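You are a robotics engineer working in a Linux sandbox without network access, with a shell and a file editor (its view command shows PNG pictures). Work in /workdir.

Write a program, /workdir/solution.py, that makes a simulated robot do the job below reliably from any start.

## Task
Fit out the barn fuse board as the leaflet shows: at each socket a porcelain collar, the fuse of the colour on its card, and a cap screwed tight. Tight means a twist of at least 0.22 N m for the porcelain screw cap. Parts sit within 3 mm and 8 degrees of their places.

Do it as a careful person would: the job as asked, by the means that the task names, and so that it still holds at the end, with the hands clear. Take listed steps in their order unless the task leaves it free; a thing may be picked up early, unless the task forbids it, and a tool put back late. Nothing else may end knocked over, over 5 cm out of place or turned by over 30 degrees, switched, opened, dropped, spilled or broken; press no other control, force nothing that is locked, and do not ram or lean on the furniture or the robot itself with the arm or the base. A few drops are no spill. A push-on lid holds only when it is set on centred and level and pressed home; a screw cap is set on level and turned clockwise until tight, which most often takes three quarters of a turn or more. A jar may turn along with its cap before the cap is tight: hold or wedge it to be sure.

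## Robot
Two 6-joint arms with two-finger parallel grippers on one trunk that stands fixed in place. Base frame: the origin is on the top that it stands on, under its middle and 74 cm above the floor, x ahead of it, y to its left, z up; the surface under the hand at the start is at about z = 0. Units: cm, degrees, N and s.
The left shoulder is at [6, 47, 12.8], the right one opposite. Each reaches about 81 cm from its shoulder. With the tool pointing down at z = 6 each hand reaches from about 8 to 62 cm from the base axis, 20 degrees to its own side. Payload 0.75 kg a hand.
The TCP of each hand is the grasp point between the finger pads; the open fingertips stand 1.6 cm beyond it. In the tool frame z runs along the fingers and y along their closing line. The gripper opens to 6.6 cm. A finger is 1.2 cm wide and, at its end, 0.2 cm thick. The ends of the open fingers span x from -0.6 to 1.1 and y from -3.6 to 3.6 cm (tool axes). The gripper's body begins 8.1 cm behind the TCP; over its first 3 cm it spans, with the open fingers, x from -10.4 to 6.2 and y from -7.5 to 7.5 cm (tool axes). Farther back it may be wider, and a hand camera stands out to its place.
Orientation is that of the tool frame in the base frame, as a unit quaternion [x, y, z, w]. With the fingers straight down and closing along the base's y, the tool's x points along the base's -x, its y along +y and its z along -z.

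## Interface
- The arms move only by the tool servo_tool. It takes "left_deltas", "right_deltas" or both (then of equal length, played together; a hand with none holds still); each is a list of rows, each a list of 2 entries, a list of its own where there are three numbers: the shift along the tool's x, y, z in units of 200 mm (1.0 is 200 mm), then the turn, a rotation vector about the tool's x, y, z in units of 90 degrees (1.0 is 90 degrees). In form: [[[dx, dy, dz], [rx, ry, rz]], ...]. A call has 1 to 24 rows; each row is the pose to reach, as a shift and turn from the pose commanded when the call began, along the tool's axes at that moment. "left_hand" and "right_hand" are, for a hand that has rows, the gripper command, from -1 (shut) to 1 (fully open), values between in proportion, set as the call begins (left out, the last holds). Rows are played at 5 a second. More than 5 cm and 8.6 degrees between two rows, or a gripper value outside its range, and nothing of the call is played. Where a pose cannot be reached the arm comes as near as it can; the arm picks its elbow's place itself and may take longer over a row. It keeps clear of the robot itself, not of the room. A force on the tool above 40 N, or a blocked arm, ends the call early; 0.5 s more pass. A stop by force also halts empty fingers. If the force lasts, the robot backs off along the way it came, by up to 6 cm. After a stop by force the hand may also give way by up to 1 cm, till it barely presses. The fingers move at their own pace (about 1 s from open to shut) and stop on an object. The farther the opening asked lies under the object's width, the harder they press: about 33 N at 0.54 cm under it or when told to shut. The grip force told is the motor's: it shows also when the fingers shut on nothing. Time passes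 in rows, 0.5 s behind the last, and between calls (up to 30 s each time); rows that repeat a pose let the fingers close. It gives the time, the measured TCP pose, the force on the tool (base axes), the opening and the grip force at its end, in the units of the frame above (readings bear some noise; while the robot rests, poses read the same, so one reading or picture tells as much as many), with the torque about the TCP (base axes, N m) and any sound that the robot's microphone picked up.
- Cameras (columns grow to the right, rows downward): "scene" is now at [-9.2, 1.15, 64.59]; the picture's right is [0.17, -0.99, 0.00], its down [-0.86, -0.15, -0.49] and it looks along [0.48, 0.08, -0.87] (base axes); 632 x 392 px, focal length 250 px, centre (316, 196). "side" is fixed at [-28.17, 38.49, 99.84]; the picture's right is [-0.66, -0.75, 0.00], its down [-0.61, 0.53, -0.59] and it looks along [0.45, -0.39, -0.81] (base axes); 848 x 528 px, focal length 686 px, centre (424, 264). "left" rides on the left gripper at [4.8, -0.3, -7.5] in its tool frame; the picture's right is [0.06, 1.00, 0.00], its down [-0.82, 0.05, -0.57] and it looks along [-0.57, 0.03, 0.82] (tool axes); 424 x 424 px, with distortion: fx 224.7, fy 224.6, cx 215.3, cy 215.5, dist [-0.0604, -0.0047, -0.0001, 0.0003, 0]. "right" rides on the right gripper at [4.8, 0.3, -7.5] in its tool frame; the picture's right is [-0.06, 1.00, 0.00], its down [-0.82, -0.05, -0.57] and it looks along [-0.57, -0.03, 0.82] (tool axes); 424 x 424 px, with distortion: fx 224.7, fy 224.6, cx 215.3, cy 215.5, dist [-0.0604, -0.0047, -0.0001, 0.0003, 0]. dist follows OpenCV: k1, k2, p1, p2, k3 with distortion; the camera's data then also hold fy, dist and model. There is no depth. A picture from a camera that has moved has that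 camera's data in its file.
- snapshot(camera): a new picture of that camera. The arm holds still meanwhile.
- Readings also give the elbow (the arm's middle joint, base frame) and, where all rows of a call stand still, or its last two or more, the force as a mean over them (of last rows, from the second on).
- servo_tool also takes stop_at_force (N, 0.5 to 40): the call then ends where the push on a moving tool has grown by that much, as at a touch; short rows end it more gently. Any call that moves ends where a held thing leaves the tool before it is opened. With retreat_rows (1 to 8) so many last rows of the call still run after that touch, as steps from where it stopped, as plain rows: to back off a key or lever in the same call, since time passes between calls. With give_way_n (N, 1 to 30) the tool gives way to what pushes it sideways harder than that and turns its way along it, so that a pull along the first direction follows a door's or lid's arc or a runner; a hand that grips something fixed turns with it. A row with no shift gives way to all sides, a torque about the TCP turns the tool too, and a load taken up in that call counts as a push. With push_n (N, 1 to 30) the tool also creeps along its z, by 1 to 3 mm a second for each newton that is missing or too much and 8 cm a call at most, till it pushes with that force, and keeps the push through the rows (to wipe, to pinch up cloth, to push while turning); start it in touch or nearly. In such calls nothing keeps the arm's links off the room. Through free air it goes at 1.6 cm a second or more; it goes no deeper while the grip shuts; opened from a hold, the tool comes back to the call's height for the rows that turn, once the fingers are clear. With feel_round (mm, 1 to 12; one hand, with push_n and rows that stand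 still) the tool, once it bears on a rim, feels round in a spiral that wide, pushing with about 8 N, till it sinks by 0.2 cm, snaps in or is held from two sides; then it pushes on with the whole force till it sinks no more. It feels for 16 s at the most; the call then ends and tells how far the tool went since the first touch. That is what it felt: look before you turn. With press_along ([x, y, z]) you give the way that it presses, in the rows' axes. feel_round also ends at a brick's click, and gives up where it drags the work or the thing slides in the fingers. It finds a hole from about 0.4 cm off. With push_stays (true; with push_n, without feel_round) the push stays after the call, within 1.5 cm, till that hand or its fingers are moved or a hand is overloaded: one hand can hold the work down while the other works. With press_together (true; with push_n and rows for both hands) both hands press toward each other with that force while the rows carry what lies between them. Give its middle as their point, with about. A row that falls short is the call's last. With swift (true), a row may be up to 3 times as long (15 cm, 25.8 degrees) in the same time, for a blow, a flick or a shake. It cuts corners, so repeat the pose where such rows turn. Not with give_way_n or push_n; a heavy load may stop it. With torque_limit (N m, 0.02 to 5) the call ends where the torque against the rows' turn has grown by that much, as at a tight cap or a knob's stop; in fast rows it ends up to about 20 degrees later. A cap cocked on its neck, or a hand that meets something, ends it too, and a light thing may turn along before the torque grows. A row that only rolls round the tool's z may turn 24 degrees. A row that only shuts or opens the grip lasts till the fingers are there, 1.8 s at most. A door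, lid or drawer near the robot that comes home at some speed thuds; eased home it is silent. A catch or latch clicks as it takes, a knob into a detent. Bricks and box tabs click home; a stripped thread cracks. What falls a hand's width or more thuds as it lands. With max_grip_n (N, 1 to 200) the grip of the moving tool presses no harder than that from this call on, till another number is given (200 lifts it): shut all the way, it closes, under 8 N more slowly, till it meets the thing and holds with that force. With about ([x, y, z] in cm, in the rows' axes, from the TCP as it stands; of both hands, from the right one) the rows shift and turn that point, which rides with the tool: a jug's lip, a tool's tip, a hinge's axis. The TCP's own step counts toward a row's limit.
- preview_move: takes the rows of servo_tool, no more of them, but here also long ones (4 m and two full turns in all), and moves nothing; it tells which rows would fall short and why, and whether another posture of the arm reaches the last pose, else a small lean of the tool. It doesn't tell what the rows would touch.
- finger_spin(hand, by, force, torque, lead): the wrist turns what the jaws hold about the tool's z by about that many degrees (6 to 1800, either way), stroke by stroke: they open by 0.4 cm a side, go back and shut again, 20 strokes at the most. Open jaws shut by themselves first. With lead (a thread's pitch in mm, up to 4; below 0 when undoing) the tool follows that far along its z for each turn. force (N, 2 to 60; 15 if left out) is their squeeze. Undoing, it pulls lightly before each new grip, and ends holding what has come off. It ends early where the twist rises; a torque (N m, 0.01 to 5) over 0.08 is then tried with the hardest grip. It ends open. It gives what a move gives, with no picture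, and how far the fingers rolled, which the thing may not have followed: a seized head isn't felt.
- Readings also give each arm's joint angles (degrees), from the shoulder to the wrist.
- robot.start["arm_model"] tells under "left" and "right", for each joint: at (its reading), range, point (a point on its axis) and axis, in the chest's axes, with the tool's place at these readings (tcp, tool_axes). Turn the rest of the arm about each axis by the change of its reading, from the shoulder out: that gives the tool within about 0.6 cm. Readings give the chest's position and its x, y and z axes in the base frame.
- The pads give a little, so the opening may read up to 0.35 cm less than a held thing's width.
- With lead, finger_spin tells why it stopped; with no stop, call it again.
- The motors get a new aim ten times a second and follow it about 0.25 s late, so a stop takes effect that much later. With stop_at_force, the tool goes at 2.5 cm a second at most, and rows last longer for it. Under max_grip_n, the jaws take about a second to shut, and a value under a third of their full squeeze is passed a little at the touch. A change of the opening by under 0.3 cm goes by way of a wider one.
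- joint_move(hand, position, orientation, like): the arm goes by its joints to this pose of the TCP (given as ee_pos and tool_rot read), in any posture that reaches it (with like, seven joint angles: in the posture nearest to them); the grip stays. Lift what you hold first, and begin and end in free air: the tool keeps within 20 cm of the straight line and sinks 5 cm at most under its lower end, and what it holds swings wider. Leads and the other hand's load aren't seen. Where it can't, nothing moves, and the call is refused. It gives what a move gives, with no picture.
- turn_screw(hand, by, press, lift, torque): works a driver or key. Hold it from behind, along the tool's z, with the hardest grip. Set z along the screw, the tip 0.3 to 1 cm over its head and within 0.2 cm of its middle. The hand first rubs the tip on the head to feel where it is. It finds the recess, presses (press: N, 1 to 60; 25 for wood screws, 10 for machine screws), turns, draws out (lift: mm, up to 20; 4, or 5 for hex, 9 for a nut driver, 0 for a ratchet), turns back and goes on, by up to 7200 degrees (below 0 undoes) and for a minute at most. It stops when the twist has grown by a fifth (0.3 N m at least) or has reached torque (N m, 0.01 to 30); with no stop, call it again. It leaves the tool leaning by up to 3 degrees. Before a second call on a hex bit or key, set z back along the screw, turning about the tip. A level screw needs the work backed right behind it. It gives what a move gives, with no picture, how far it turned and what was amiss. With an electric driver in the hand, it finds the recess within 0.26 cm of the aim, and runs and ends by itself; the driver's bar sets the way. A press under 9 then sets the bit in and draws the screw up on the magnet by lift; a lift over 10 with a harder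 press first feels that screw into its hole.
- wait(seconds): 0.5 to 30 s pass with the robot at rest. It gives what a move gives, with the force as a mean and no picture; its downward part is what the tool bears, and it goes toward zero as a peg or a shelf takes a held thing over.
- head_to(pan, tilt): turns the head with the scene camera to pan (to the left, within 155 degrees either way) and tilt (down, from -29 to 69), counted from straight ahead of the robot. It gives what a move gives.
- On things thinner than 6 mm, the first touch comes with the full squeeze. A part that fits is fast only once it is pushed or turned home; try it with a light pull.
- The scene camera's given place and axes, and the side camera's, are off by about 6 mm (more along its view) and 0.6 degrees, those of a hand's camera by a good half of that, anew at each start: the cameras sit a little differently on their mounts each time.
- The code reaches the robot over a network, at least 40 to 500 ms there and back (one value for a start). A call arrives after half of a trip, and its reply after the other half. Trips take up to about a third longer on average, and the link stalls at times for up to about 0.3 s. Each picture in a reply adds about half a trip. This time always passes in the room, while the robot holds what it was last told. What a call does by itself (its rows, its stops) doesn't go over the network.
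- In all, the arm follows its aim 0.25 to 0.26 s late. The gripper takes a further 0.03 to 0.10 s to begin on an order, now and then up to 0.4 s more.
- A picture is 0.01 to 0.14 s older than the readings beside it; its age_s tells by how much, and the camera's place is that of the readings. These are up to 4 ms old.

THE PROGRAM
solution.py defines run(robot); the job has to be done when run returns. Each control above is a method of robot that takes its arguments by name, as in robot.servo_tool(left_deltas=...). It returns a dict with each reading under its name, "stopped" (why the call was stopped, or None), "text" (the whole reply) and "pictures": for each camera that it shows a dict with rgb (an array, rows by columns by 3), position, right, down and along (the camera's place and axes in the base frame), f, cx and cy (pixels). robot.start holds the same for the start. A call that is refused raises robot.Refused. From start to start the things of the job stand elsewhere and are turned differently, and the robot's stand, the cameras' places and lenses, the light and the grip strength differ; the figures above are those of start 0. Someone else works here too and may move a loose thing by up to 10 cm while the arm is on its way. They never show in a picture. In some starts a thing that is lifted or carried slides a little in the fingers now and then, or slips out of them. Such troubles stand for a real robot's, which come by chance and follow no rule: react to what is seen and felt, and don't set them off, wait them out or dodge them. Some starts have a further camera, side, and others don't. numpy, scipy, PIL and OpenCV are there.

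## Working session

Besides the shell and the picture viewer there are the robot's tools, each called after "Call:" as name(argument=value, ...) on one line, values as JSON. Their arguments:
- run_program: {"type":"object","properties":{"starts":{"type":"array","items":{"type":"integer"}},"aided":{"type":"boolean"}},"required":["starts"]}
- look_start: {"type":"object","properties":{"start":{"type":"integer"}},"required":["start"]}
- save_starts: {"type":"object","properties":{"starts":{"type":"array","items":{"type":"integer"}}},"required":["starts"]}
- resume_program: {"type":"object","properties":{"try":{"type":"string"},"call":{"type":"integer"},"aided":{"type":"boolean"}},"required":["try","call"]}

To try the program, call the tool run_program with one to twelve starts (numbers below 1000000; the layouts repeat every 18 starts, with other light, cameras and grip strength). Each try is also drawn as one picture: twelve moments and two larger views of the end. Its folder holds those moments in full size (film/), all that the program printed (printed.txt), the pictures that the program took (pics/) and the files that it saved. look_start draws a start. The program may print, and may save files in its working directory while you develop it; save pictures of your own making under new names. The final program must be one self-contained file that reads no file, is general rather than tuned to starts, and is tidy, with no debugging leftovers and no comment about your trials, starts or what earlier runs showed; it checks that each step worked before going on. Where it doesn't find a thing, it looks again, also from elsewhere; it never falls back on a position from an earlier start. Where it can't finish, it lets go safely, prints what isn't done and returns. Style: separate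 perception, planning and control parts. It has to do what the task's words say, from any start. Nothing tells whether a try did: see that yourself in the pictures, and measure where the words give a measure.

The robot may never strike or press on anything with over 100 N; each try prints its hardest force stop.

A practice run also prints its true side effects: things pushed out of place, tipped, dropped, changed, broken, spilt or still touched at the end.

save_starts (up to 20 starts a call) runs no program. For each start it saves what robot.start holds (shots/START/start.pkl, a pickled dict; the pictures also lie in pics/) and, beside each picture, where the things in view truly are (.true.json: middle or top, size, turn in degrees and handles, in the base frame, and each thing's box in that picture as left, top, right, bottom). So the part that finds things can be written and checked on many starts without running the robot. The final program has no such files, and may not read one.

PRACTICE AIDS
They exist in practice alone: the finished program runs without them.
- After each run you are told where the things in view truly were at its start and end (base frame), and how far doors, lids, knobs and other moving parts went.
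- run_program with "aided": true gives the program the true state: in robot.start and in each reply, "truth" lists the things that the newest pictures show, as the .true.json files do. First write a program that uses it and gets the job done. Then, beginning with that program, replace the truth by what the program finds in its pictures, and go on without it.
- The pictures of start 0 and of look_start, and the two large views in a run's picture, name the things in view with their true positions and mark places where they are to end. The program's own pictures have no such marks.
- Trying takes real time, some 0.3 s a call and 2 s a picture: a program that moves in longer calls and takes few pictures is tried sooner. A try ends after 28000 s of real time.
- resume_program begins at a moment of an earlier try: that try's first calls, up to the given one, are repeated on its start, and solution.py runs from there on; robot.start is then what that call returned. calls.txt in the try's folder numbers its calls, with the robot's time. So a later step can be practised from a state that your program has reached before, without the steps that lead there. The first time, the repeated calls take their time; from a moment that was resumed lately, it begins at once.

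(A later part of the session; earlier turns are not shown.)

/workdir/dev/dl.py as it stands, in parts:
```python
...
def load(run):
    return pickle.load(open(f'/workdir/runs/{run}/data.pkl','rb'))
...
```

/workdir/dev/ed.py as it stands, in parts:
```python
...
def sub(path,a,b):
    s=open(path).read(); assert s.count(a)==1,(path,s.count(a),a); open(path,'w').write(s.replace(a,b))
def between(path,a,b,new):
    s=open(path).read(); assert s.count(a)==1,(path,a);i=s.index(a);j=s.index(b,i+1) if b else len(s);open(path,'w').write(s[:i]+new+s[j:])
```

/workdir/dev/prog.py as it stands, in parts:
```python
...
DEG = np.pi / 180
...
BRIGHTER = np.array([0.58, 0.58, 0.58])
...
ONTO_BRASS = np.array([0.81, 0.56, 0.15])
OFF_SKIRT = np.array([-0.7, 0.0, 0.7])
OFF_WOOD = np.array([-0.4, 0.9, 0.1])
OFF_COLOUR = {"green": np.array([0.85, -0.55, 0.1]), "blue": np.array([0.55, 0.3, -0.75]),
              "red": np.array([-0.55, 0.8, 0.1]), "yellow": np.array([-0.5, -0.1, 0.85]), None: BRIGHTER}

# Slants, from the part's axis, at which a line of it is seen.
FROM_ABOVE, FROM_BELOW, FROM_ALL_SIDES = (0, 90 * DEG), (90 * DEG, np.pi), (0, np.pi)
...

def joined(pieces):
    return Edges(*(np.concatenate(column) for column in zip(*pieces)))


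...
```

```bash
cd /workdir && cat dev/harness.py dev/stub.py dev/build.py dev/ed.py dev/dl.py dev/e5.py dev/t_fall.py dev/t_wide.py dev/stats.py; ls runs | tail -30
```

```text
"""development only: logs what the program sees and does"""
import sys,pickle,time,os,traceback,numpy as np,cv2
np.set_printoptions(precision=2,suppress=True,linewidth=200)
class Spy:
    def __init__(s,robot): s._r=robot;s.start=robot.start;s.Refused=robot.Refused;s.n=0;s.clock=0;s.truth=None;s.last=None
    def __getattr__(s,k):
        f=getattr(s._r,k)
        def g(**kw):
            r=f(**kw);s.n+=1;s.clock=r.get('clock',s.clock)
            if k=='snapshot': s.truth=r.get('truth')
            if r.get('stopped') or k in('finger_spin',) or 'out of reach' in r['text']: log('REPLY',k,r.get('stopped'),[l for l in r['text'].split('\n') if not l.startswith(('left_','right_','chest','head','clock'))])
            return r
        return g
MAXSB=4;F=None;SPY=None;DATA=[];CUR={}
def log(*a): print(f'[{SPY.n} {SPY.clock:.0f}s]',*a,file=F,flush=True)
def install(P,robot):
    global F,SPY
    F=open('log.txt','w');SPY=Spy(robot);os.makedirs('ov',exist_ok=True)
    def pr(*a): log('PRINT',*a);print(*a) if not str(a[0]).startswith('  ') else None
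    P.print=pr
    vi=P.View.__init__
    def init(s,picture,place):
        vi(s,picture,place);s.pic=picture
    P.View.__init__=init
    av=P.Arm.view
    def view(s,picture=None):
        v=av(s,picture);v.name=f'{SPY.n:04d}';v.ov=cv2.resize(v.pic['rgb'],None,fx=2,fy=2,interpolation=cv2.INTER_CUBIC);v.rec=dict(n=SPY.n,side=s.side,q=s.q.copy(),opening=s.opening,place=v.place.copy(),tool=s.tool,held=s.held and (s.held.kind,s.held.colour,s.held.place.copy()),pic={k:x for k,x in v.pic.items() if k!='rgb'},png=cv2.imencode('.png',v.pic['rgb'])[1],fits=[],truth=SPY.truth,caller=sys._getframe(1).f_code.co_name);DATA.append(v.rec)
        cv2.imwrite(f'ov/{v.name}.jpg',v.ov[:,:,::-1]);return v
    P.Arm.view=view
    fe=P.fit_edges
    def fit(view,edges_for,start,pivot,doubt,*a,**k):
        f=fe(view,edges_for,start,pivot,doubt,*a,**k);who=sys._getframe(1).f_code.co_name
        if hasattr(view,'ov'):
            E=edges_for(P.carry(P.inverse(f.place),view.eye));W=P.carry(f.place,E.points);W=W[view.shows(W)];W=W[~view.hidden(W,k.get('solids',()))] if len(W) else W
            for u in view.project(W): cv2.circle(view.ov,tuple(((u+.5)*16-4).astype(int)),9,(255,0,255) if 'board' in who else (0,255,255) if f.support>.5 else (255,0,0),-1,cv2.LINE_AA,3)
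            cv2.imwrite(f'ov/{view.name}.jpg',view.ov[:,:,::-1]);view.rec['fits'].append((who,P.inverse(view.place)@f.place,f.support,f.count))
            d=P.step_between(start,f.place,pivot);log('fit',who if who!='<listcomp>' else 'on_socket',f'sup {f.support:.2f} n {f.count}',d[:3],np.degrees(d[3:]).round(1))
        elif who=='finger_fit': log('fingers',f'sup {f.support:.2f}',f.place[:3,3])
        return f
    P.fit_edges=fit
    fo=P.Arm.follow
    def follow(s,w,*a,**k):
        q0=s.q.copy();t0=s.tool;fo(s,w,*a,**k);g=s.calibration.tool(s.side,w[-1]);e=P.step_between(g,s.tool,g[:3,3])
        log('  move',s.side[0],f'{np.linalg.norm(g[:3,3]-t0[:3,3]):.2f} to',g[:3,3].round(1),'err',e[:3],'dq',np.degrees(w[-1]-q0),'eq',np.degrees(s.q-w[-1]))
    P.Arm.follow=follow
    gr=P.Arm.grip
    def grip(s,o,*a,**k):
        r=gr(s,o,*a,**k);log('grip',o,'->',s.opening,s.reply[s.side+'_grip_force']);return r
    P.Arm.grip=grip
    se=P.Setback.__init__
    def sinit(s,*a):
        se(s,*a);log('SETBACK',a,[f.name for f in traceback.extract_stack()[-5:-1]]);CUR['sb']=CUR.get('sb',0)+1
        if CUR['sb']>MAXSB: raise RuntimeError('too many setbacks')
    P.Setback.__init__=sinit
    def wrap(cls,name,after=None):
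        f=getattr(cls,name)
        def g(s,*a,**k):
            if after is None: log('STEP',name,*[(str(x),x.place[:3,3].round(1)) if isinstance(x,P.Part) else getattr(x,'side',x) for x in a if not callable(x) and not isinstance(x,np.ndarray)])
            r=f(s,*a,**k)
            if after: log(name.upper(),*after(s,a,r))
            return r
        setattr(cls,name,g)
    for n in ('fit','pick','insert','tighten','recover','survey'): wrap(P.Job,n)
    def tr(p):
        T=[t for t in SPY.truth or [] if {'cap':'screw cap','fuse':'cartridge','collar':'collar'}[p.kind] in t['name']]
        t=min(T,key=lambda t:np.linalg.norm(p.middle-t['centre']),default=None);return t and (t['centre'],t.get('tilt'))
    tilt=lambda pl:np.degrees(pl[:2,2]).round(1)
    wrap(P.Job,'put_down',lambda s,a,r:(r.place[:3,3],))
    wrap(P.Job,'survey',lambda s,a,r:([(p.sort[:3],*p.place[:2,3].round().astype(int).tolist()) for p in s.bench.loose],))
    wrap(P.Job,'see_fitted',lambda s,a,r:(r,str(a[1]),(P.inverse(s.bench.socket(a[2]))@a[1].place)[:3,3],tilt(a[1].place),tr(a[1])))
    wrap(P.Job,'see_held',lambda s,a,r:(str(a[0].held),a[0].held.place[:3,3],tilt(a[0].held.place),'world',a[0].held.moved(a[0].tool).middle,tilt(a[0].tool@a[0].held.place),tr(a[0].held.moved(a[0].tool))))
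    wrap(P.Job,'press_in',lambda s,a,r:(r,round(a[2],2),(a[0].tool@a[0].held.place)[:3,3]-a[1][:3,3],a[0].reply[a[0].side+'_contact_force']))
    wrap(P.Arm,'roll',lambda s,a,r:(r,round(np.degrees(s.q[5])),s.tool[:3,3],s.reply[s.side+'_contact_force'],round(s.twist,2)))
    wrap(P.Job,'turn_cap',lambda s,a,r:(r,round(np.degrees(a[0].q[5]),1),round(a[0].twist,2)))
    wrap(P.Planner,'pick_for_socket',lambda s,a,r:(str(a[0]),r and (r.side,round(r.cost,1),round(np.degrees(P.angle_between(r.tool[:3,2],-P.UP))))))
    ji=P.Job.__init__
    def jinit(s,r):
        ji(s,r);CUR['job']=s
    P.Job.__init__=jinit
    sv=P.Job.scene_view
    def scene_view(s,head):
        v=sv(s,head);DATA.append(dict(n=SPY.n,side='scene',place=v.place.copy(),pic={k:x for k,x in v.pic.items() if k!='rgb'},png=cv2.imencode('.png',v.pic['rgb'])[1],fits=[],truth=SPY.truth,held=None,caller='scene'));return v
    P.Job.scene_view=scene_view
    return SPY
def finish(job=None):
    pickle.dump(dict(data=DATA,state=job and job.calibration.state,mounts=job and job.calibration.mounts,colours=job and job.bench and job.bench.colours),open('data.pkl','wb'))
    if job: log('state',job.calibration.state[:3],[(np.degrees(job.calibration.arm_state(s,None)[:8]),job.calibration.arm_state(s,None)[8:11]) for s in ('left','right')])
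def main(P,robot):
    r=install(P,robot)
    try: P.run(r)
    except Exception: log(traceback.format_exc());print(traceback.format_exc()[-500:])
    finish(CUR.get('job'))
import sys; sys.path.insert(0,'/workdir/dev')
import prog as P, harness as H
def run(robot): H.main(P,robot)
import glob
def build(path='/workdir/dev/prog.py'):
    open(path,'w').write(''.join(open(f).read() for f in sorted(glob.glob('/workdir/src/*.py'))))
if __name__=='__main__': build()
C='/workdir/src/c_perception.py';G='/workdir/src/g_job.py';F='/workdir/src/f_control.py';PL='/workdir/src/e_planning.py';SH='/workdir/src/b_shapes.py';GE='/workdir/src/a_geometry.py';H='/workdir/dev/harness.py'
def sub(path,a,b):
    s=open(path).read(); assert s.count(a)==1,(path,s.count(a),a); open(path,'w').write(s.replace(a,b))
def between(path,a,b,new):
    s=open(path).read(); assert s.count(a)==1,(path,a);i=s.index(a);j=s.index(b,i+1) if b else len(s);open(path,'w').write(s[:i]+new+s[j:])
import sys,pickle,numpy as np,cv2,importlib
sys.path.insert(0,'/workdir/dev')
import build;build.build()
import prog as P
from mont import mont
np.set_printoptions(precision=2,suppress=True,linewidth=200)
def load(run):
    return pickle.load(open(f'/workdir/runs/{run}/data.pkl','rb'))
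def view(rec,mask=True):
    pic=dict(rec['pic']);pic['rgb']=cv2.imdecode(rec['png'],1)
    v=P.View(pic,rec['place'].copy());v.rgb=pic['rgb']
    if mask and rec.get('tool') is not None: P.mask_hand(v,rec['tool'],rec['opening'])
    return v
def draw(v,items,crop=None,s=3):
    im=cv2.resize(v.rgb,None,fx=s,fy=s,interpolation=cv2.INTER_CUBIC)
    for W,c in items:
        for u in v.project(W): cv2.circle(im,tuple(((u+.5)*s*8-4).astype(int)),8,c,-1,cv2.LINE_AA,3)
    if crop is not None:
        c=(v.project(np.array([crop[0]]))[0]*s).astype(int);h=crop[1]*s
        im=cv2.copyMakeBorder(im,h,h,h,h,0);c=np.clip(c,0,[im.shape[1]-2*h,im.shape[0]-2*h]);im=im[c[1]:c[1]+2*h,c[0]:c[0]+2*h]
    return im
def pe(v,kind,colour,place): return P.carry(place,P.part_edges(kind,colour,P.carry(P.inverse(place),v.eye)).points)
import sys; sys.path.insert(0,'/workdir/dev')
import prog as P, harness as H, numpy as np, traceback
NAME={'cap':'screw cap','fuse':'cartridge','collar':'collar'}
def run(robot):
    r=H.install(P,robot);H.MAXSB=30;job=P.Job(r);rng=np.random.default_rng(int(abs(robot.start['left_ee_pos'][0])*100))
    try:
        job.prepare();job.survey()
        parts=list(job.bench.loose);parts=[p for p in parts if p.kind=='collar'][:2]+[p for p in parts if p.kind=='fuse']+[p for p in parts if p.kind=='cap']
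        for part in parts:
            try:
                socket=job.bench.colours.index(part.colour) if part.colour else int(rng.integers(4))
                before=H.SPY.truth
                arm=job.pick(part,lambda:job.planner.pick_for_socket(part,socket));held=arm.held
                facing=job.planner.facing(arm.side,held,socket)
                goal=job.planner.tool_for(arm.side,held,P.shifted(P.spun_like(job.bench.socket(socket),facing),P.UP*(P.RIM[held.kind]+1.4)))
                way=P.spaced_out(arm.side,[arm.q.copy()]+job.planner.route(arm.side,arm.q,job.calibration.joints(arm.side,goal),arm.opening,held),2.5,5.5*P.DEG)
                k=int(rng.integers(0,len(way)));k=min(k,20)
                if k>0: arm.follow(way[1:k+1][:max(1,k-1)])
                at=held.moved(arm.tool).middle
                arm.send([arm.command_for(q) for q in way[k:k+3]]+[arm.command_for(way[min(k+2,len(way)-1)])]*2,**arm.fingers(arm.opening+1.0));arm.held=None
                rep=r.wait(seconds=4);arm.take(rep)
                job.lift(arm,5);v=arm.view()
                job.park();job.scene_view((0,63))
                T=[t for t in H.SPY.truth if NAME[part.kind] in t['name'] and (not part.colour or part.colour in t['name'])]
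                known=[p.middle for p in job.bench.loose]+[np.array(c) for c in H.CUR.setdefault('dropped',[])]
                T=[t for t in T if min(np.linalg.norm(np.array(t['centre'])-c) for c in known)>1.8]
                H.log('DROP',str(part),k,len(way),at.round(1),[(t['centre'],t['tilt'],t['yaw']) for t in T])
                if T:
                    c=np.array(T[0]['centre']);H.CUR['dropped'].append(c)
                    for hgt,dh in ((14,0),(7.5,0.9),(5.5,-0.9)):
                        sh=P.SHOULDER[arm.side];hd=np.arctan2(c[1]-sh[1],c[0]-sh[0])+dh
                        q=job.planner.drawn_in(arm.side,P.pose(c+P.UP*hgt,P.pointing_down(hd,12*P.DEG)))
                        if q is not None and job.planner.clearance(arm.side,[q],6.6,job.bench.solids())[0]>1:
                            job.travel(arm,q,6.0);arm.view()
            except P.Setback: 
                job.recover()
    except Exception: H.log(traceback.format_exc());print(traceback.format_exc()[-500:])
    H.finish(job)
from dl import *
DS=pickle.load(open('/workdir/dev/drops.pkl','rb'))
AX=np.array([P.UP,-P.UP]+[P.rot_z(h)@[1,0,0] for h in np.arange(18)*20*P.DEG])
ims=[];lab=[];RES={}
for s,n,name,T,recs in DS:
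    if not T[1]: continue
    kind=name.split()[-1];colour=name.split()[0] if kind=='fuse' else None
    for r in [r for r in recs if r['n']>n]:
        v=view(r);sp=np.array(T[0][:2])+P.grid(P.span(2,.4),P.span(2,.4))
        axes=np.tile(AX,(len(sp),1));mid=np.c_[np.repeat(sp,len(AX),0),np.where(abs(axes[:,2])>.5,P.HEIGHT[kind]/2,P.RADIUS[kind])]
        F=sorted(P.likely_parts(v,kind,colour,mid,axes,[],2.0,6),key=lambda e:-e[1].support)
        sc,f=F[0];p=P.Part(kind,f.place);o=[e for e in F if e[1].place[:3,2]@p.axis<.6][:1]
        print(s,r['n'],name,f'score {sc:.2f} sup {f.support:.2f} n {f.count}',p.middle-T[0],round(np.degrees(np.arccos(p.axis[2]))),T[1],'other',[(round(a,2),round(b.support,2),round(np.degrees(P.angle_between(b.place[:3,2],p.axis)))) for a,b in o],'slant',round(np.degrees(P.angle_between(p.axis,v.eye-p.middle))))
        ims.append(draw(v,[(pe(v,kind,colour,f.place),(255,0,255))],(p.middle,50),2));lab.append(f'{s}/{r["n"]}')
        # residuals with a tight prior
        ax=-P.UP if T[1]==180 else P.unit(p.axis*[1,1,0]);m=v.eye+(p.middle-v.eye)*(v.eye[2]-(P.HEIGHT[kind]/2 if T[1]==180 else P.RADIUS[kind]))/(v.eye[2]-p.middle[2])
        st=P.pose(m-ax*P.HEIGHT[kind]/2,P.turn_onto(p.axis,ax)@f.place[:3,:3])
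        g=P.fit_edges(v,lambda e:P.part_edges(kind,colour,e),st,m,P.doubt_of((1,1,.05),np.array([.5,.5,10])*P.DEG),reaches=(6,4,3,3))
        eye=P.carry(P.inverse(g.place),v.eye);arcs,fl=P.part_lines(kind,colour);orig=P.part_lines
        for i,l in enumerate(arcs+fl):
            P.part_lines=lambda k,c:(([l],[]) if i<len(arcs) else ([],[l]))
            try: E=P.part_edges(kind,colour,eye)
            except Exception: E=None
            P.part_lines=orig
            if E is None or not len(E.points): continue
            W=P.carry(g.place,E.points);ok=v.shows(W)
            if ok.sum()<3: continue
            px,nm=v.outline(W[ok],E.tangents[ok]@g.place[:3,:3].T);off,stg=P.nearest_edges(v,px,nm,E.steps[ok],5)
            RES.setdefault((kind,i,l[0],l[1],l[2]),[]).append((round(np.degrees(P.angle_between(eye-P.UP*2.5,P.UP))),round(np.median(off)*np.linalg.norm(eye-P.UP*2.5)/225,2),round(np.median(stg))))
for k,x in sorted(RES.items(),key=lambda e:e[0][:2]): print(k,*[f'{a}:{b}/{c}' for a,b,c in sorted(x)])
mont(ims,7,'/workdir/v/fall.png',lab)
from dl import *
for s in range(18):
    st=pickle.load(open(f'/workdir/shots/{s}/start.pkl','rb'));print(s,st['left_ee_pos'],st['right_ee_pos'],end=' | ')
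print()
DS=pickle.load(open('drops.pkl','rb'))
B={}
for s,n,name,T,recs in DS:
    if not T[1] and T[0][2]<3: continue
    if s not in B:
        v=view([r for r in load(f'017_start{s}')['data'] if r['side']=='scene'][0]);f=P.find_board(v);B[s]=P.Bench(f[0],f[1],P.find_leaflet(v,f[0]),P.find_block(v,f[0]))
    v=view([r for r in recs if r['side']=='scene'][0]);F=P.find_loose_parts(v,B[s])
    print(s,name,T,[(p.sort,round(float(a),2),round(float(np.linalg.norm((p.middle-T[0])[:2])),1)) for a,p in F if np.linalg.norm((p.middle-T[0])[:2])<5 and a>.15])
import sys,re,glob,numpy as np
np.set_printoptions(precision=2,suppress=True,linewidth=200)
def nums(s): return [float(x) for x in re.findall(r'-?\d+\.?\d*(?:e-?\d+)?',s)]
for f in sorted(glob.glob(f'/workdir/runs/{sys.argv[1]}_*/log.txt')):
    L=open(f).read().split('\n');out=[];cur=None;slides=[];tw=[]
    for i,l in enumerate(L):
        if 'STEP pick' in l: first=None
        if 'STEP insert' in l: cur=dict(n0=int(nums(l)[0]),pi=[],fit=[])
        if 'SEE_HELD' in l:
            m=re.search(r'SEE_HELD ([a-z ]+) \[(.*?)\] \[(.*?)\]',l);v=np.array(nums(m[2])+nums(m[3]));name=m[1]
            if first is None: first=v
            d=v-first
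            if np.abs(d[:3]).max()>.25 or np.abs(d[3:]).max()>3.5: slides.append((l.split(']')[0],name,d));first=v
        if cur and 'PRESS_IN' in l:
            k=0
            while ' move ' in L[i-1-k]: k+=1
            cur['pi'].append('T' if 'True' in l else 'F');cur['n1']=int(nums(l)[0])
        if cur and 'SEE_FITTED' in l:
            cur['fit'].append('y' if 'True' in l else 'n')
            if len(cur['fit'])==2 or 'STEP' in L[i+1]:
                out.append(f"{name.split()[-1][:3]}{abs(first[3]):.0f}:{cur['n1']-cur['n0']}{''.join(cur['pi'])}{''.join(cur['fit'])}");cur=None
        if 'TURN_CAP True' in l: tw.append(nums(l)[-1])
    print(f.split('/')[-2],*out,'tw',tw)
    for s in slides: print('    slide',*s)
    for l in L:
        if 'SETBACK' in l or ('REPLY' in l and 'torque grew' not in l): print('   ',l[:170])
013_start20
013_start21
013_start22
013_start23
013_start24
013_start25
014_start19
014_start24
014_start25
014_start34
015_start26
015_start27
015_start28
015_start29
015_start30
015_start31
015_start32
015_start33
015_start35
015_start36
015_start37
015_start38
016_start40
016_start41
016_start42
016_start43
017_start18
017_start19
017_start20
017_start21
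```

```bash
cd /workdir && cat > dev/t_use.py <<'E'
from dl import *
import glob,collections
for r in sorted(glob.glob('/workdir/runs/01[35]_*')):
    D=load(r.split('/')[-1])['data'];c=collections.Counter(d['caller'] for d in D);L=open(r+'/log.txt').read()
    print(r.split('/')[-1],dict(c),'putdowns',L.count('PUT_DOWN'))
E
python dev/t_use.py; cat dev/mont.py; ls shots/0 start0/pics
```

```text
013_start18 {'scene': 4, 'calibrate': 14, 'pick': 36, 'aim': 24, 'insert': 12, 'views_of': 16, 'tighten': 16} putdowns 0
013_start19 {'scene': 4, 'calibrate': 14, 'pick': 36, 'aim': 30, 'insert': 12, 'views_of': 16, 'tighten': 16} putdowns 0
013_start20 {'scene': 4, 'calibrate': 14, 'pick': 36, 'aim': 26, 'insert': 12, 'views_of': 16, 'tighten': 16} putdowns 0
013_start21 {'scene': 5, 'calibrate': 14, 'pick': 36, 'aim': 28, 'insert': 12, 'views_of': 16, 'tighten': 17} putdowns 0
013_start22 {'scene': 5, 'calibrate': 14, 'pick': 37, 'aim': 24, 'insert': 12, 'views_of': 16, 'tighten': 16} putdowns 0
013_start23 {'scene': 4, 'calibrate': 14, 'pick': 36, 'aim': 24, 'insert': 12, 'views_of': 16, 'tighten': 16} putdowns 0
013_start24 {'scene': 4, 'calibrate': 14, 'pick': 39, 'put_down': 2, 'aim': 28, 'insert': 12, 'views_of': 16, 'tighten': 16} putdowns 1
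013_start25 {'scene': 5, 'calibrate': 14, 'pick': 42, 'aim': 30, 'put_down': 4, 'insert': 12, 'views_of': 16, 'tighten': 16} putdowns 2
015_start26 {'scene': 4, 'calibrate': 14, 'pick': 36, 'aim': 24, 'insert': 12, 'views_of': 17, 'tighten': 16} putdowns 0
015_start27 {'scene': 7, 'calibrate': 14, 'pick': 37, 'aim': 24, 'insert': 12, 'views_of': 16, 'tighten': 16} putdowns 0
015_start28 {'scene': 4, 'calibrate': 14, 'pick': 36, 'aim': 24, 'insert': 12, 'views_of': 16, 'tighten': 16} putdowns 0
015_start29 {'scene': 14, 'calibrate': 14, 'overviews': 8, 'pick': 37, 'aim': 24, 'insert': 12, 'views_of': 16, 'tighten': 16} putdowns 0
015_start30 {'scene': 4, 'calibrate': 14, 'pick': 36, 'aim': 24, 'insert': 12, 'views_of': 16, 'tighten': 16} putdowns 0
015_start31 {'scene': 4, 'calibrate': 14, 'pick': 36, 'aim': 24, 'insert': 12, 'views_of': 16, 'tighten': 17} putdowns 0
015_start32 {'scene': 12, 'calibrate': 14, 'overviews': 6, 'pick': 36, 'aim': 24, 'insert': 12, 'views_of': 16, 'tighten': 16} putdowns 0
015_start33 {'scene': 4, 'calibrate': 14, 'pick': 36, 'aim': 24, 'insert': 12, 'views_of': 16, 'tighten': 16} putdowns 0
015_start35 {'scene': 4, 'calibrate': 14, 'pick': 37, 'aim': 26, 'insert': 12, 'views_of': 16, 'tighten': 16} putdowns 0
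015_start36 {'scene': 4, 'calibrate': 14, 'pick': 36, 'aim': 24, 'insert': 12, 'views_of': 16, 'tighten': 17} putdowns 0
015_start37 {'scene': 4, 'calibrate': 14, 'pick': 36, 'aim': 24, 'insert': 12, 'views_of': 16, 'tighten': 16} putdowns 0
015_start38 {'scene': 5, 'calibrate': 14, 'pick': 39, 'aim': 24, 'insert': 12, 'views_of': 16, 'tighten': 16} putdowns 0
import sys,pickle,cv2,numpy as np
def mont(ims,cols,out,labels=None,scale=1):
    ims=[cv2.resize(i,None,fx=scale,fy=scale,interpolation=cv2.INTER_CUBIC) if scale!=1 else i.copy() for i in ims]
    h=max(i.shape[0] for i in ims); w=max(i.shape[1] for i in ims)
    rows=(len(ims)+cols-1)//cols
    M=np.zeros((rows*h,cols*w,3),np.uint8)
    for k,i in enumerate(ims):
        i=np.ascontiguousarray(i)
        if labels: cv2.putText(i,str(labels[k]),(4,i.shape[0]-8),0,0.55,(255,255,0),1,cv2.LINE_AA)
        M[k//cols*h:k//cols*h+i.shape[0],k%cols*w:k%cols*w+i.shape[1]]=i
    cv2.imwrite(out,M[:,:,::-1])
shots/0:
pics
start.pkl

start0/pics:
000_left.json
000_left.png
000_right.json
000_right.png
000_scene.json
000_scene.png
000_side.json
000_side.png
```

View /workdir/start0/pics/000_side.png

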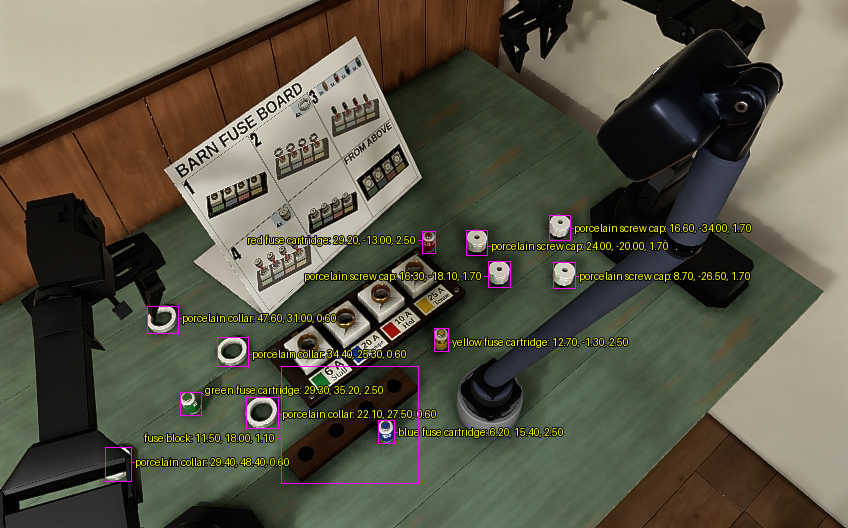

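```bash
cd /workdir && cat > dev/p1.py <<'E'
from ed import *
sub(C,"OFF_SKIRT = np.array([-0.7, 0.0, 0.7])","OFF_SKIRT = np.array([-1.1, 0.0, 1.1])")
between(C,"# Slants, from the part's axis","def joined(",'''# Slants, from a part's axis, at which a line of it is seen.
FROM_ABOVE, FROM_BELOW, FROM_ANYWHERE = (0, 90 * DEG), (90 * DEG, np.pi), (0, np.pi)
ON_TOP, FROM_BESIDE = (0, 72 * DEG), (72 * DEG, 135 * DEG)


def part_lines(kind, colour):
    """A part's arcs (half that shows, height, radius, step, slants) and flanks (from, to, radius, step, slants)."""
    if kind == "collar":
        return ([("far", 1.1, 2.344, -BRIGHTER, FROM_ABOVE), ("near", 1.1, 2.32, BRIGHTER, FROM_BELOW),
                 ("near", -0.05, 2.295, -BRIGHTER, FROM_ABOVE), ("far", 0, 2.344, BRIGHTER, FROM_BELOW),
                 ("near", 1.06, 1.728, BRIGHTER, ON_TOP), ("far", 0.8, 1.696, BRIGHTER, ON_TOP)],
                [(0.2, 0.9, 2.345, -BRIGHTER, FROM_ANYWHERE)])
    if kind == "cap":
        return ([("far", 3.485, 1.752, -BRIGHTER, FROM_ABOVE), ("near", 3.485, 1.752, BRIGHTER, FROM_BELOW),
                 ("near", 1.39, 1.77, -BRIGHTER, (0, 97 * DEG)), ("near", 1.39, 1.35, -OFF_SKIRT, (97 * DEG, 160 * DEG)),
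                 ("near", 0.06, 1.35, OFF_SKIRT, (72 * DEG, 90 * DEG)), ("far", 0.06, 1.35, -OFF_SKIRT, FROM_BELOW),
                 ("all", 3.5, 0.479, BRIGHTER, ON_TOP)],
                [(1.6, 3.2, 1.76, -BRIGHTER, FROM_ANYWHERE), (0.15, 0.85, 1.35, OFF_SKIRT, FROM_BESIDE)])
    off_band = OFF_COLOUR[colour]
    return ([("near", 4.18, 1.09, -off_band, FROM_ANYWHERE), ("all", 4.84, 0.431, off_band, ON_TOP),
             ("near", 1.4, 1.085, off_band, ON_TOP), ("near", 1.46, 1.085, off_band, (72 * DEG, np.pi)),
             ("near", 0.97, 1.1, -BRIGHTER, ON_TOP), ("near", 0.55, 0.8, -BRIGHTER, (72 * DEG, 110 * DEG)),
             ("near", 4.5, 1.08, BRIGHTER, FROM_BELOW)],
            [(1.6, 4.0, 1.11, off_band, FROM_ANYWHERE), (0.95, 1.3, 1.07, -BRIGHTER, FROM_BESIDE)])


''')
E
cd dev && python p1.py && python t_fall.py 2>&1 | cut -c1-230 | head -60
```

```text
18 84 collar score 0.84 sup 1.00 n 45 [-0.    0.05  0.01] 92 90 other [(np.float64(0.8), np.float64(1.0), 178)] slant 90
18 86 collar score 0.65 sup 1.00 n 50 [-0.14  0.14  0.04] 93 90 other [(np.float64(0.63), np.float64(0.98), 179)] slant 76
19 163 red fuse score 0.63 sup 0.92 n 96 [0.61 0.73 0.03] 91 90 other [(np.float64(0.41), np.float64(0.66), 179)] slant 94
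19 165 red fuse score 0.54 sup 0.92 n 94 [0.59 0.66 0.08] 91 90 other [(np.float64(0.46), np.float64(0.72), 180)] slant 111
19 167 red fuse score 0.43 sup 0.82 n 65 [ 0.69  0.63 -0.22] 91 90 other [(np.float64(0.28), np.float64(0.57), 179)] slant 74
19 186 yellow fuse score 0.64 sup 0.97 n 64 [0.29 0.37 0.19] 89 90 other [(np.float64(0.37), np.float64(0.65), 170)] slant 77
19 188 yellow fuse score 0.60 sup 0.93 n 97 [0.38 0.37 0.02] 90 90 other [(np.float64(0.4), np.float64(0.92), 179)] slant 92
19 190 yellow fuse score 0.38 sup 0.77 n 72 [ 0.38  0.31 -0.08] 90 90 other [(np.float64(0.1), np.float64(0.34), 58)] slant 61
19 213 cap score 0.52 sup 0.96 n 44 [0.56 0.32 0.21] 180 180 other [(np.float64(0.33), np.float64(0.63), 180)] slant 164
19 215 cap score 0.62 sup 0.96 n 64 [ 0.73  0.27 -0.16] 176 180 other [(np.float64(0.21), np.float64(0.58), 94)] slant 150
19 217 cap score 0.60 sup 0.91 n 59 [ 0.4   0.33 -0.1 ] 178 180 other [(np.float64(0.07), np.float64(0.48), 70)] slant 152
19 240 cap score 0.59 sup 0.93 n 43 [0.68 0.52 0.27] 180 180 other [(np.float64(0.5), np.float64(0.75), 180)] slant 161
19 242 cap score 0.46 sup 0.77 n 33 [0.76 0.74 0.18] 166 180 other [(np.float64(0.21), np.float64(0.58), 166)] slant 167
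19 244 cap score 0.63 sup 0.88 n 60 [ 0.82  0.37 -0.11] 176 180 other [(np.float64(0.19), np.float64(0.57), 84)] slant 147
19 286 cap score 0.71 sup 0.98 n 79 [0.66 0.42 0.35] 88 90 other [(np.float64(0.38), np.float64(0.69), 175)] slant 88
19 288 cap score 0.40 sup 0.76 n 65 [0.73 0.26 0.31] 88 90 other [(np.float64(0.26), np.float64(0.53), 94)] slant 105
19 290 cap score 0.78 sup 1.00 n 58 [0.7  0.33 0.2 ] 90 90 other [(np.float64(0.23), np.float64(0.45), 89)] slant 69
21 109 green fuse score 0.57 sup 0.86 n 89 [ 0.42  0.2  -0.04] 91 90 other [(np.float64(0.24), np.float64(0.48), 179)] slant 88
21 111 green fuse score 0.43 sup 0.84 n 86 [0.17 0.27 0.11] 92 90 other [(np.float64(0.3), np.float64(0.62), 178)] slant 108
21 113 green fuse score 0.39 sup 0.71 n 56 [ 0.33  0.1  -0.34] 93 90 other [(np.float64(0.16), np.float64(0.43), 174)] slant 71
21 135 blue fuse score 0.64 sup 0.94 n 98 [ 0.2   0.49 -0.09] 91 90 other [(np.float64(0.35), np.float64(0.68), 178)] slant 91
21 137 blue fuse score 0.70 sup 0.96 n 98 [ 0.06  0.43 -0.04] 91 90 other [(np.float64(0.48), np.float64(0.78), 178)] slant 109
21 139 blue fuse score 0.46 sup 0.82 n 65 [ 0.28  0.56 -0.11] 89 90 other [(np.float64(0.26), np.float64(0.63), 178)] slant 68
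21 160 red fuse score 0.59 sup 0.95 n 81 [0.11 0.3  0.01] 90 90 other [(np.float64(0.31), np.float64(0.54), 165)] slant 79
21 162 red fuse score 0.55 sup 0.91 n 72 [ 0.1   0.3  -0.28] 91 90 other [(np.float64(0.33), np.float64(0.71), 179)] slant 70
21 164 red fuse score 0.54 sup 0.95 n 99 [ 0.15  0.29 -0.04] 90 90 other [(np.float64(0.25), np.float64(0.59), 180)] slant 93
21 205 cap score 0.63 sup 0.91 n 78 [0.39 0.58 0.01] 96 90 other [(np.float64(0.27), np.float64(0.67), 81)] slant 85
21 207 cap score 0.56 sup 0.97 n 56 [0.41 0.29 0.3 ] 91 90 other [(np.float64(0.19), np.float64(0.46), 82)] slant 66
21 209 cap score 0.54 sup 0.96 n 76 [0.24 0.33 0.16] 88 90 other [(np.float64(0.45), np.float64(0.69), 178)] slant 94
21 232 cap score 0.69 sup 0.98 n 79 [0.22 0.18 0.03] 89 90 other [(np.float64(0.31), np.float64(0.67), 178)] slant 94
21 234 cap score 0.56 sup 0.90 n 75 [0.03 0.23 0.1 ] 86 90 other [(np.float64(0.26), np.float64(0.45), 142)] slant 108
21 236 cap score 0.32 sup 0.53 n 31 [ 0.09  0.05 -0.17] 95 90 other [(np.float64(0.21), np.float64(0.41), 105)] slant 78
21 260 cap score 0.60 sup 0.96 n 44 [0.29 0.43 0.18] 179 180 other [(np.float64(0.27), np.float64(0.63), 179)] slant 163
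21 262 cap score 0.52 sup 0.88 n 58 [0.33 0.39 0.05] 178 180 other [(np.float64(0.09), np.float64(0.39), 89)] slant 153
21 264 cap score 0.60 sup 0.97 n 63 [ 0.27  0.33 -0.02] 178 180 other [(np.float64(0.18), np.float64(0.49), 87)] slant 150
('cap', 0, 'far', 3.485, 1.752) 68:-0.0/27 71:0.0/104 81:-0.17/79 83:-0.16/112
('cap', 1, 'near', 3.485, 1.752) 91:-0.05/149 96:-0.02/142 98:-0.02/119 109:-0.04/122 113:-0.02/140 151:-0.01/43 153:-0.02/66 154:0.0/94 154:0.01/58 155:-0.03/26 156:-0.03/18 162:0.06/68 163:-0.01/60 164:-0.02/89
('cap', 2, 'near', 1.39, 1.77) 68:0.03/123 71:-0.0/114 81:-0.02/99 83:0.0/121 91:0.02/135 96:0.07/119 98:0.04/134
('cap', 3, 'near', 1.39, 1.35) 109:0.07/10 113:0.1/15 151:0.06/14 153:0.03/14 154:0.03/16 154:0.07/14 155:0.02/12 156:0.02/10
('cap', 4, 'near', 0.06, 1.35) 83:-0.06/20 91:0.01/22 96:-0.02/22 98:-0.01/19
('cap', 5, 'far', 0.06, 1.35) 109:0.0/10 113:0.03/16 151:0.02/32 153:0.0/21 154:0.02/23 154:0.03/20 155:0.01/30 156:-0.01/19 162:-0.04/27 163:-0.02/15 164:-0.01/13
('cap', 6, 'all', 3.5, 0.479) 68:-0.01/37
('cap', 7, 1.6, 3.2, 1.76) 68:0.04/88 71:0.04/90 81:0.05/65 83:0.07/89 91:0.04/118 96:0.04/107 98:0.05/73 109:0.03/90 113:0.04/105 151:-0.01/85 153:0.03/88 154:-0.0/105 154:0.04/89 155:0.04/90 156:0.06/58 162:0.04/95 163:0.06/96 1
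('cap', 8, 0.15, 0.85, 1.35) 83:0.01/14 91:-0.0/17 96:-0.05/15 98:-0.0/11 109:-0.02/10 113:-0.02/14
('collar', 0, 'far', 1.1, 2.344) 83:-0.01/58 94:-0.04/149
('collar', 2, 'near', -0.05, 2.295) 83:-0.01/141 94:-0.02/154
('collar', 6, 0.2, 0.9, 2.345) 83:0.03/80 94:0.03/75
('fuse', 0, 'near', 4.18, 1.09) 61:-0.01/29 68:0.0/40 68:0.0/43 69:0.01/33 72:0.0/42 78:-0.01/33 79:-0.0/51 87:-0.01/43 90:0.0/33 91:-0.03/31 93:-0.03/44 93:-0.0/39 106:-0.02/39 108:-0.0/34 111:-0.02/38
('fuse', 1, 'all', 4.84, 0.431) 61:0.0/13
('fuse', 2, 'near', 1.4, 1.085) 61:-0.03/25 68:-0.02/33 68:-0.02/37 69:-0.03/35 72:-0.01/36
('fuse', 3, 'near', 1.46, 1.085) 78:0.02/28 79:0.01/39 87:-0.0/39 90:-0.01/36 91:0.0/24 93:0.01/36 93:0.02/34 106:-0.01/39 108:0.0/35 111:-0.0/37
('fuse', 4, 'near', 0.97, 1.1) 61:0.03/53 68:0.1/62 68:0.12/92 69:0.1/89 72:0.12/57
('fuse', 5, 'near', 0.55, 0.8) 78:0.01/54 79:-0.0/81 87:0.0/121 90:0.0/96 91:-0.01/39 93:-0.01/64 93:0.01/74 106:0.01/89 108:-0.01/82 111:0.01/62
('fuse', 6, 'near', 4.5, 1.08) 87:-0.0/103 90:0.0/104 91:0.01/98 93:-0.02/107 93:0.02/110 106:0.03/104 108:0.03/114 111:0.03/113
('fuse', 7, 1.6, 4.0, 1.11) 61:0.02/16 68:-0.08/7 68:-0.02/16 69:-0.01/13 72:-0.03/13 78:0.01/16 79:-0.03/19 87:-0.14/8 90:-0.01/16 91:-0.01/15 93:-0.04/16 93:-0.02/18 106:-0.1/9 108:0.0/14 111:-0.03/14
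('fuse', 8, 0.95, 1.3, 1.07) 78:0.0/80 79:0.01/81 87:0.01/92 90:0.0/91 91:0.01/62 93:0.0/52 93:0.01/71 106:0.02/88 108:0.01/81 111:0.01/56
```

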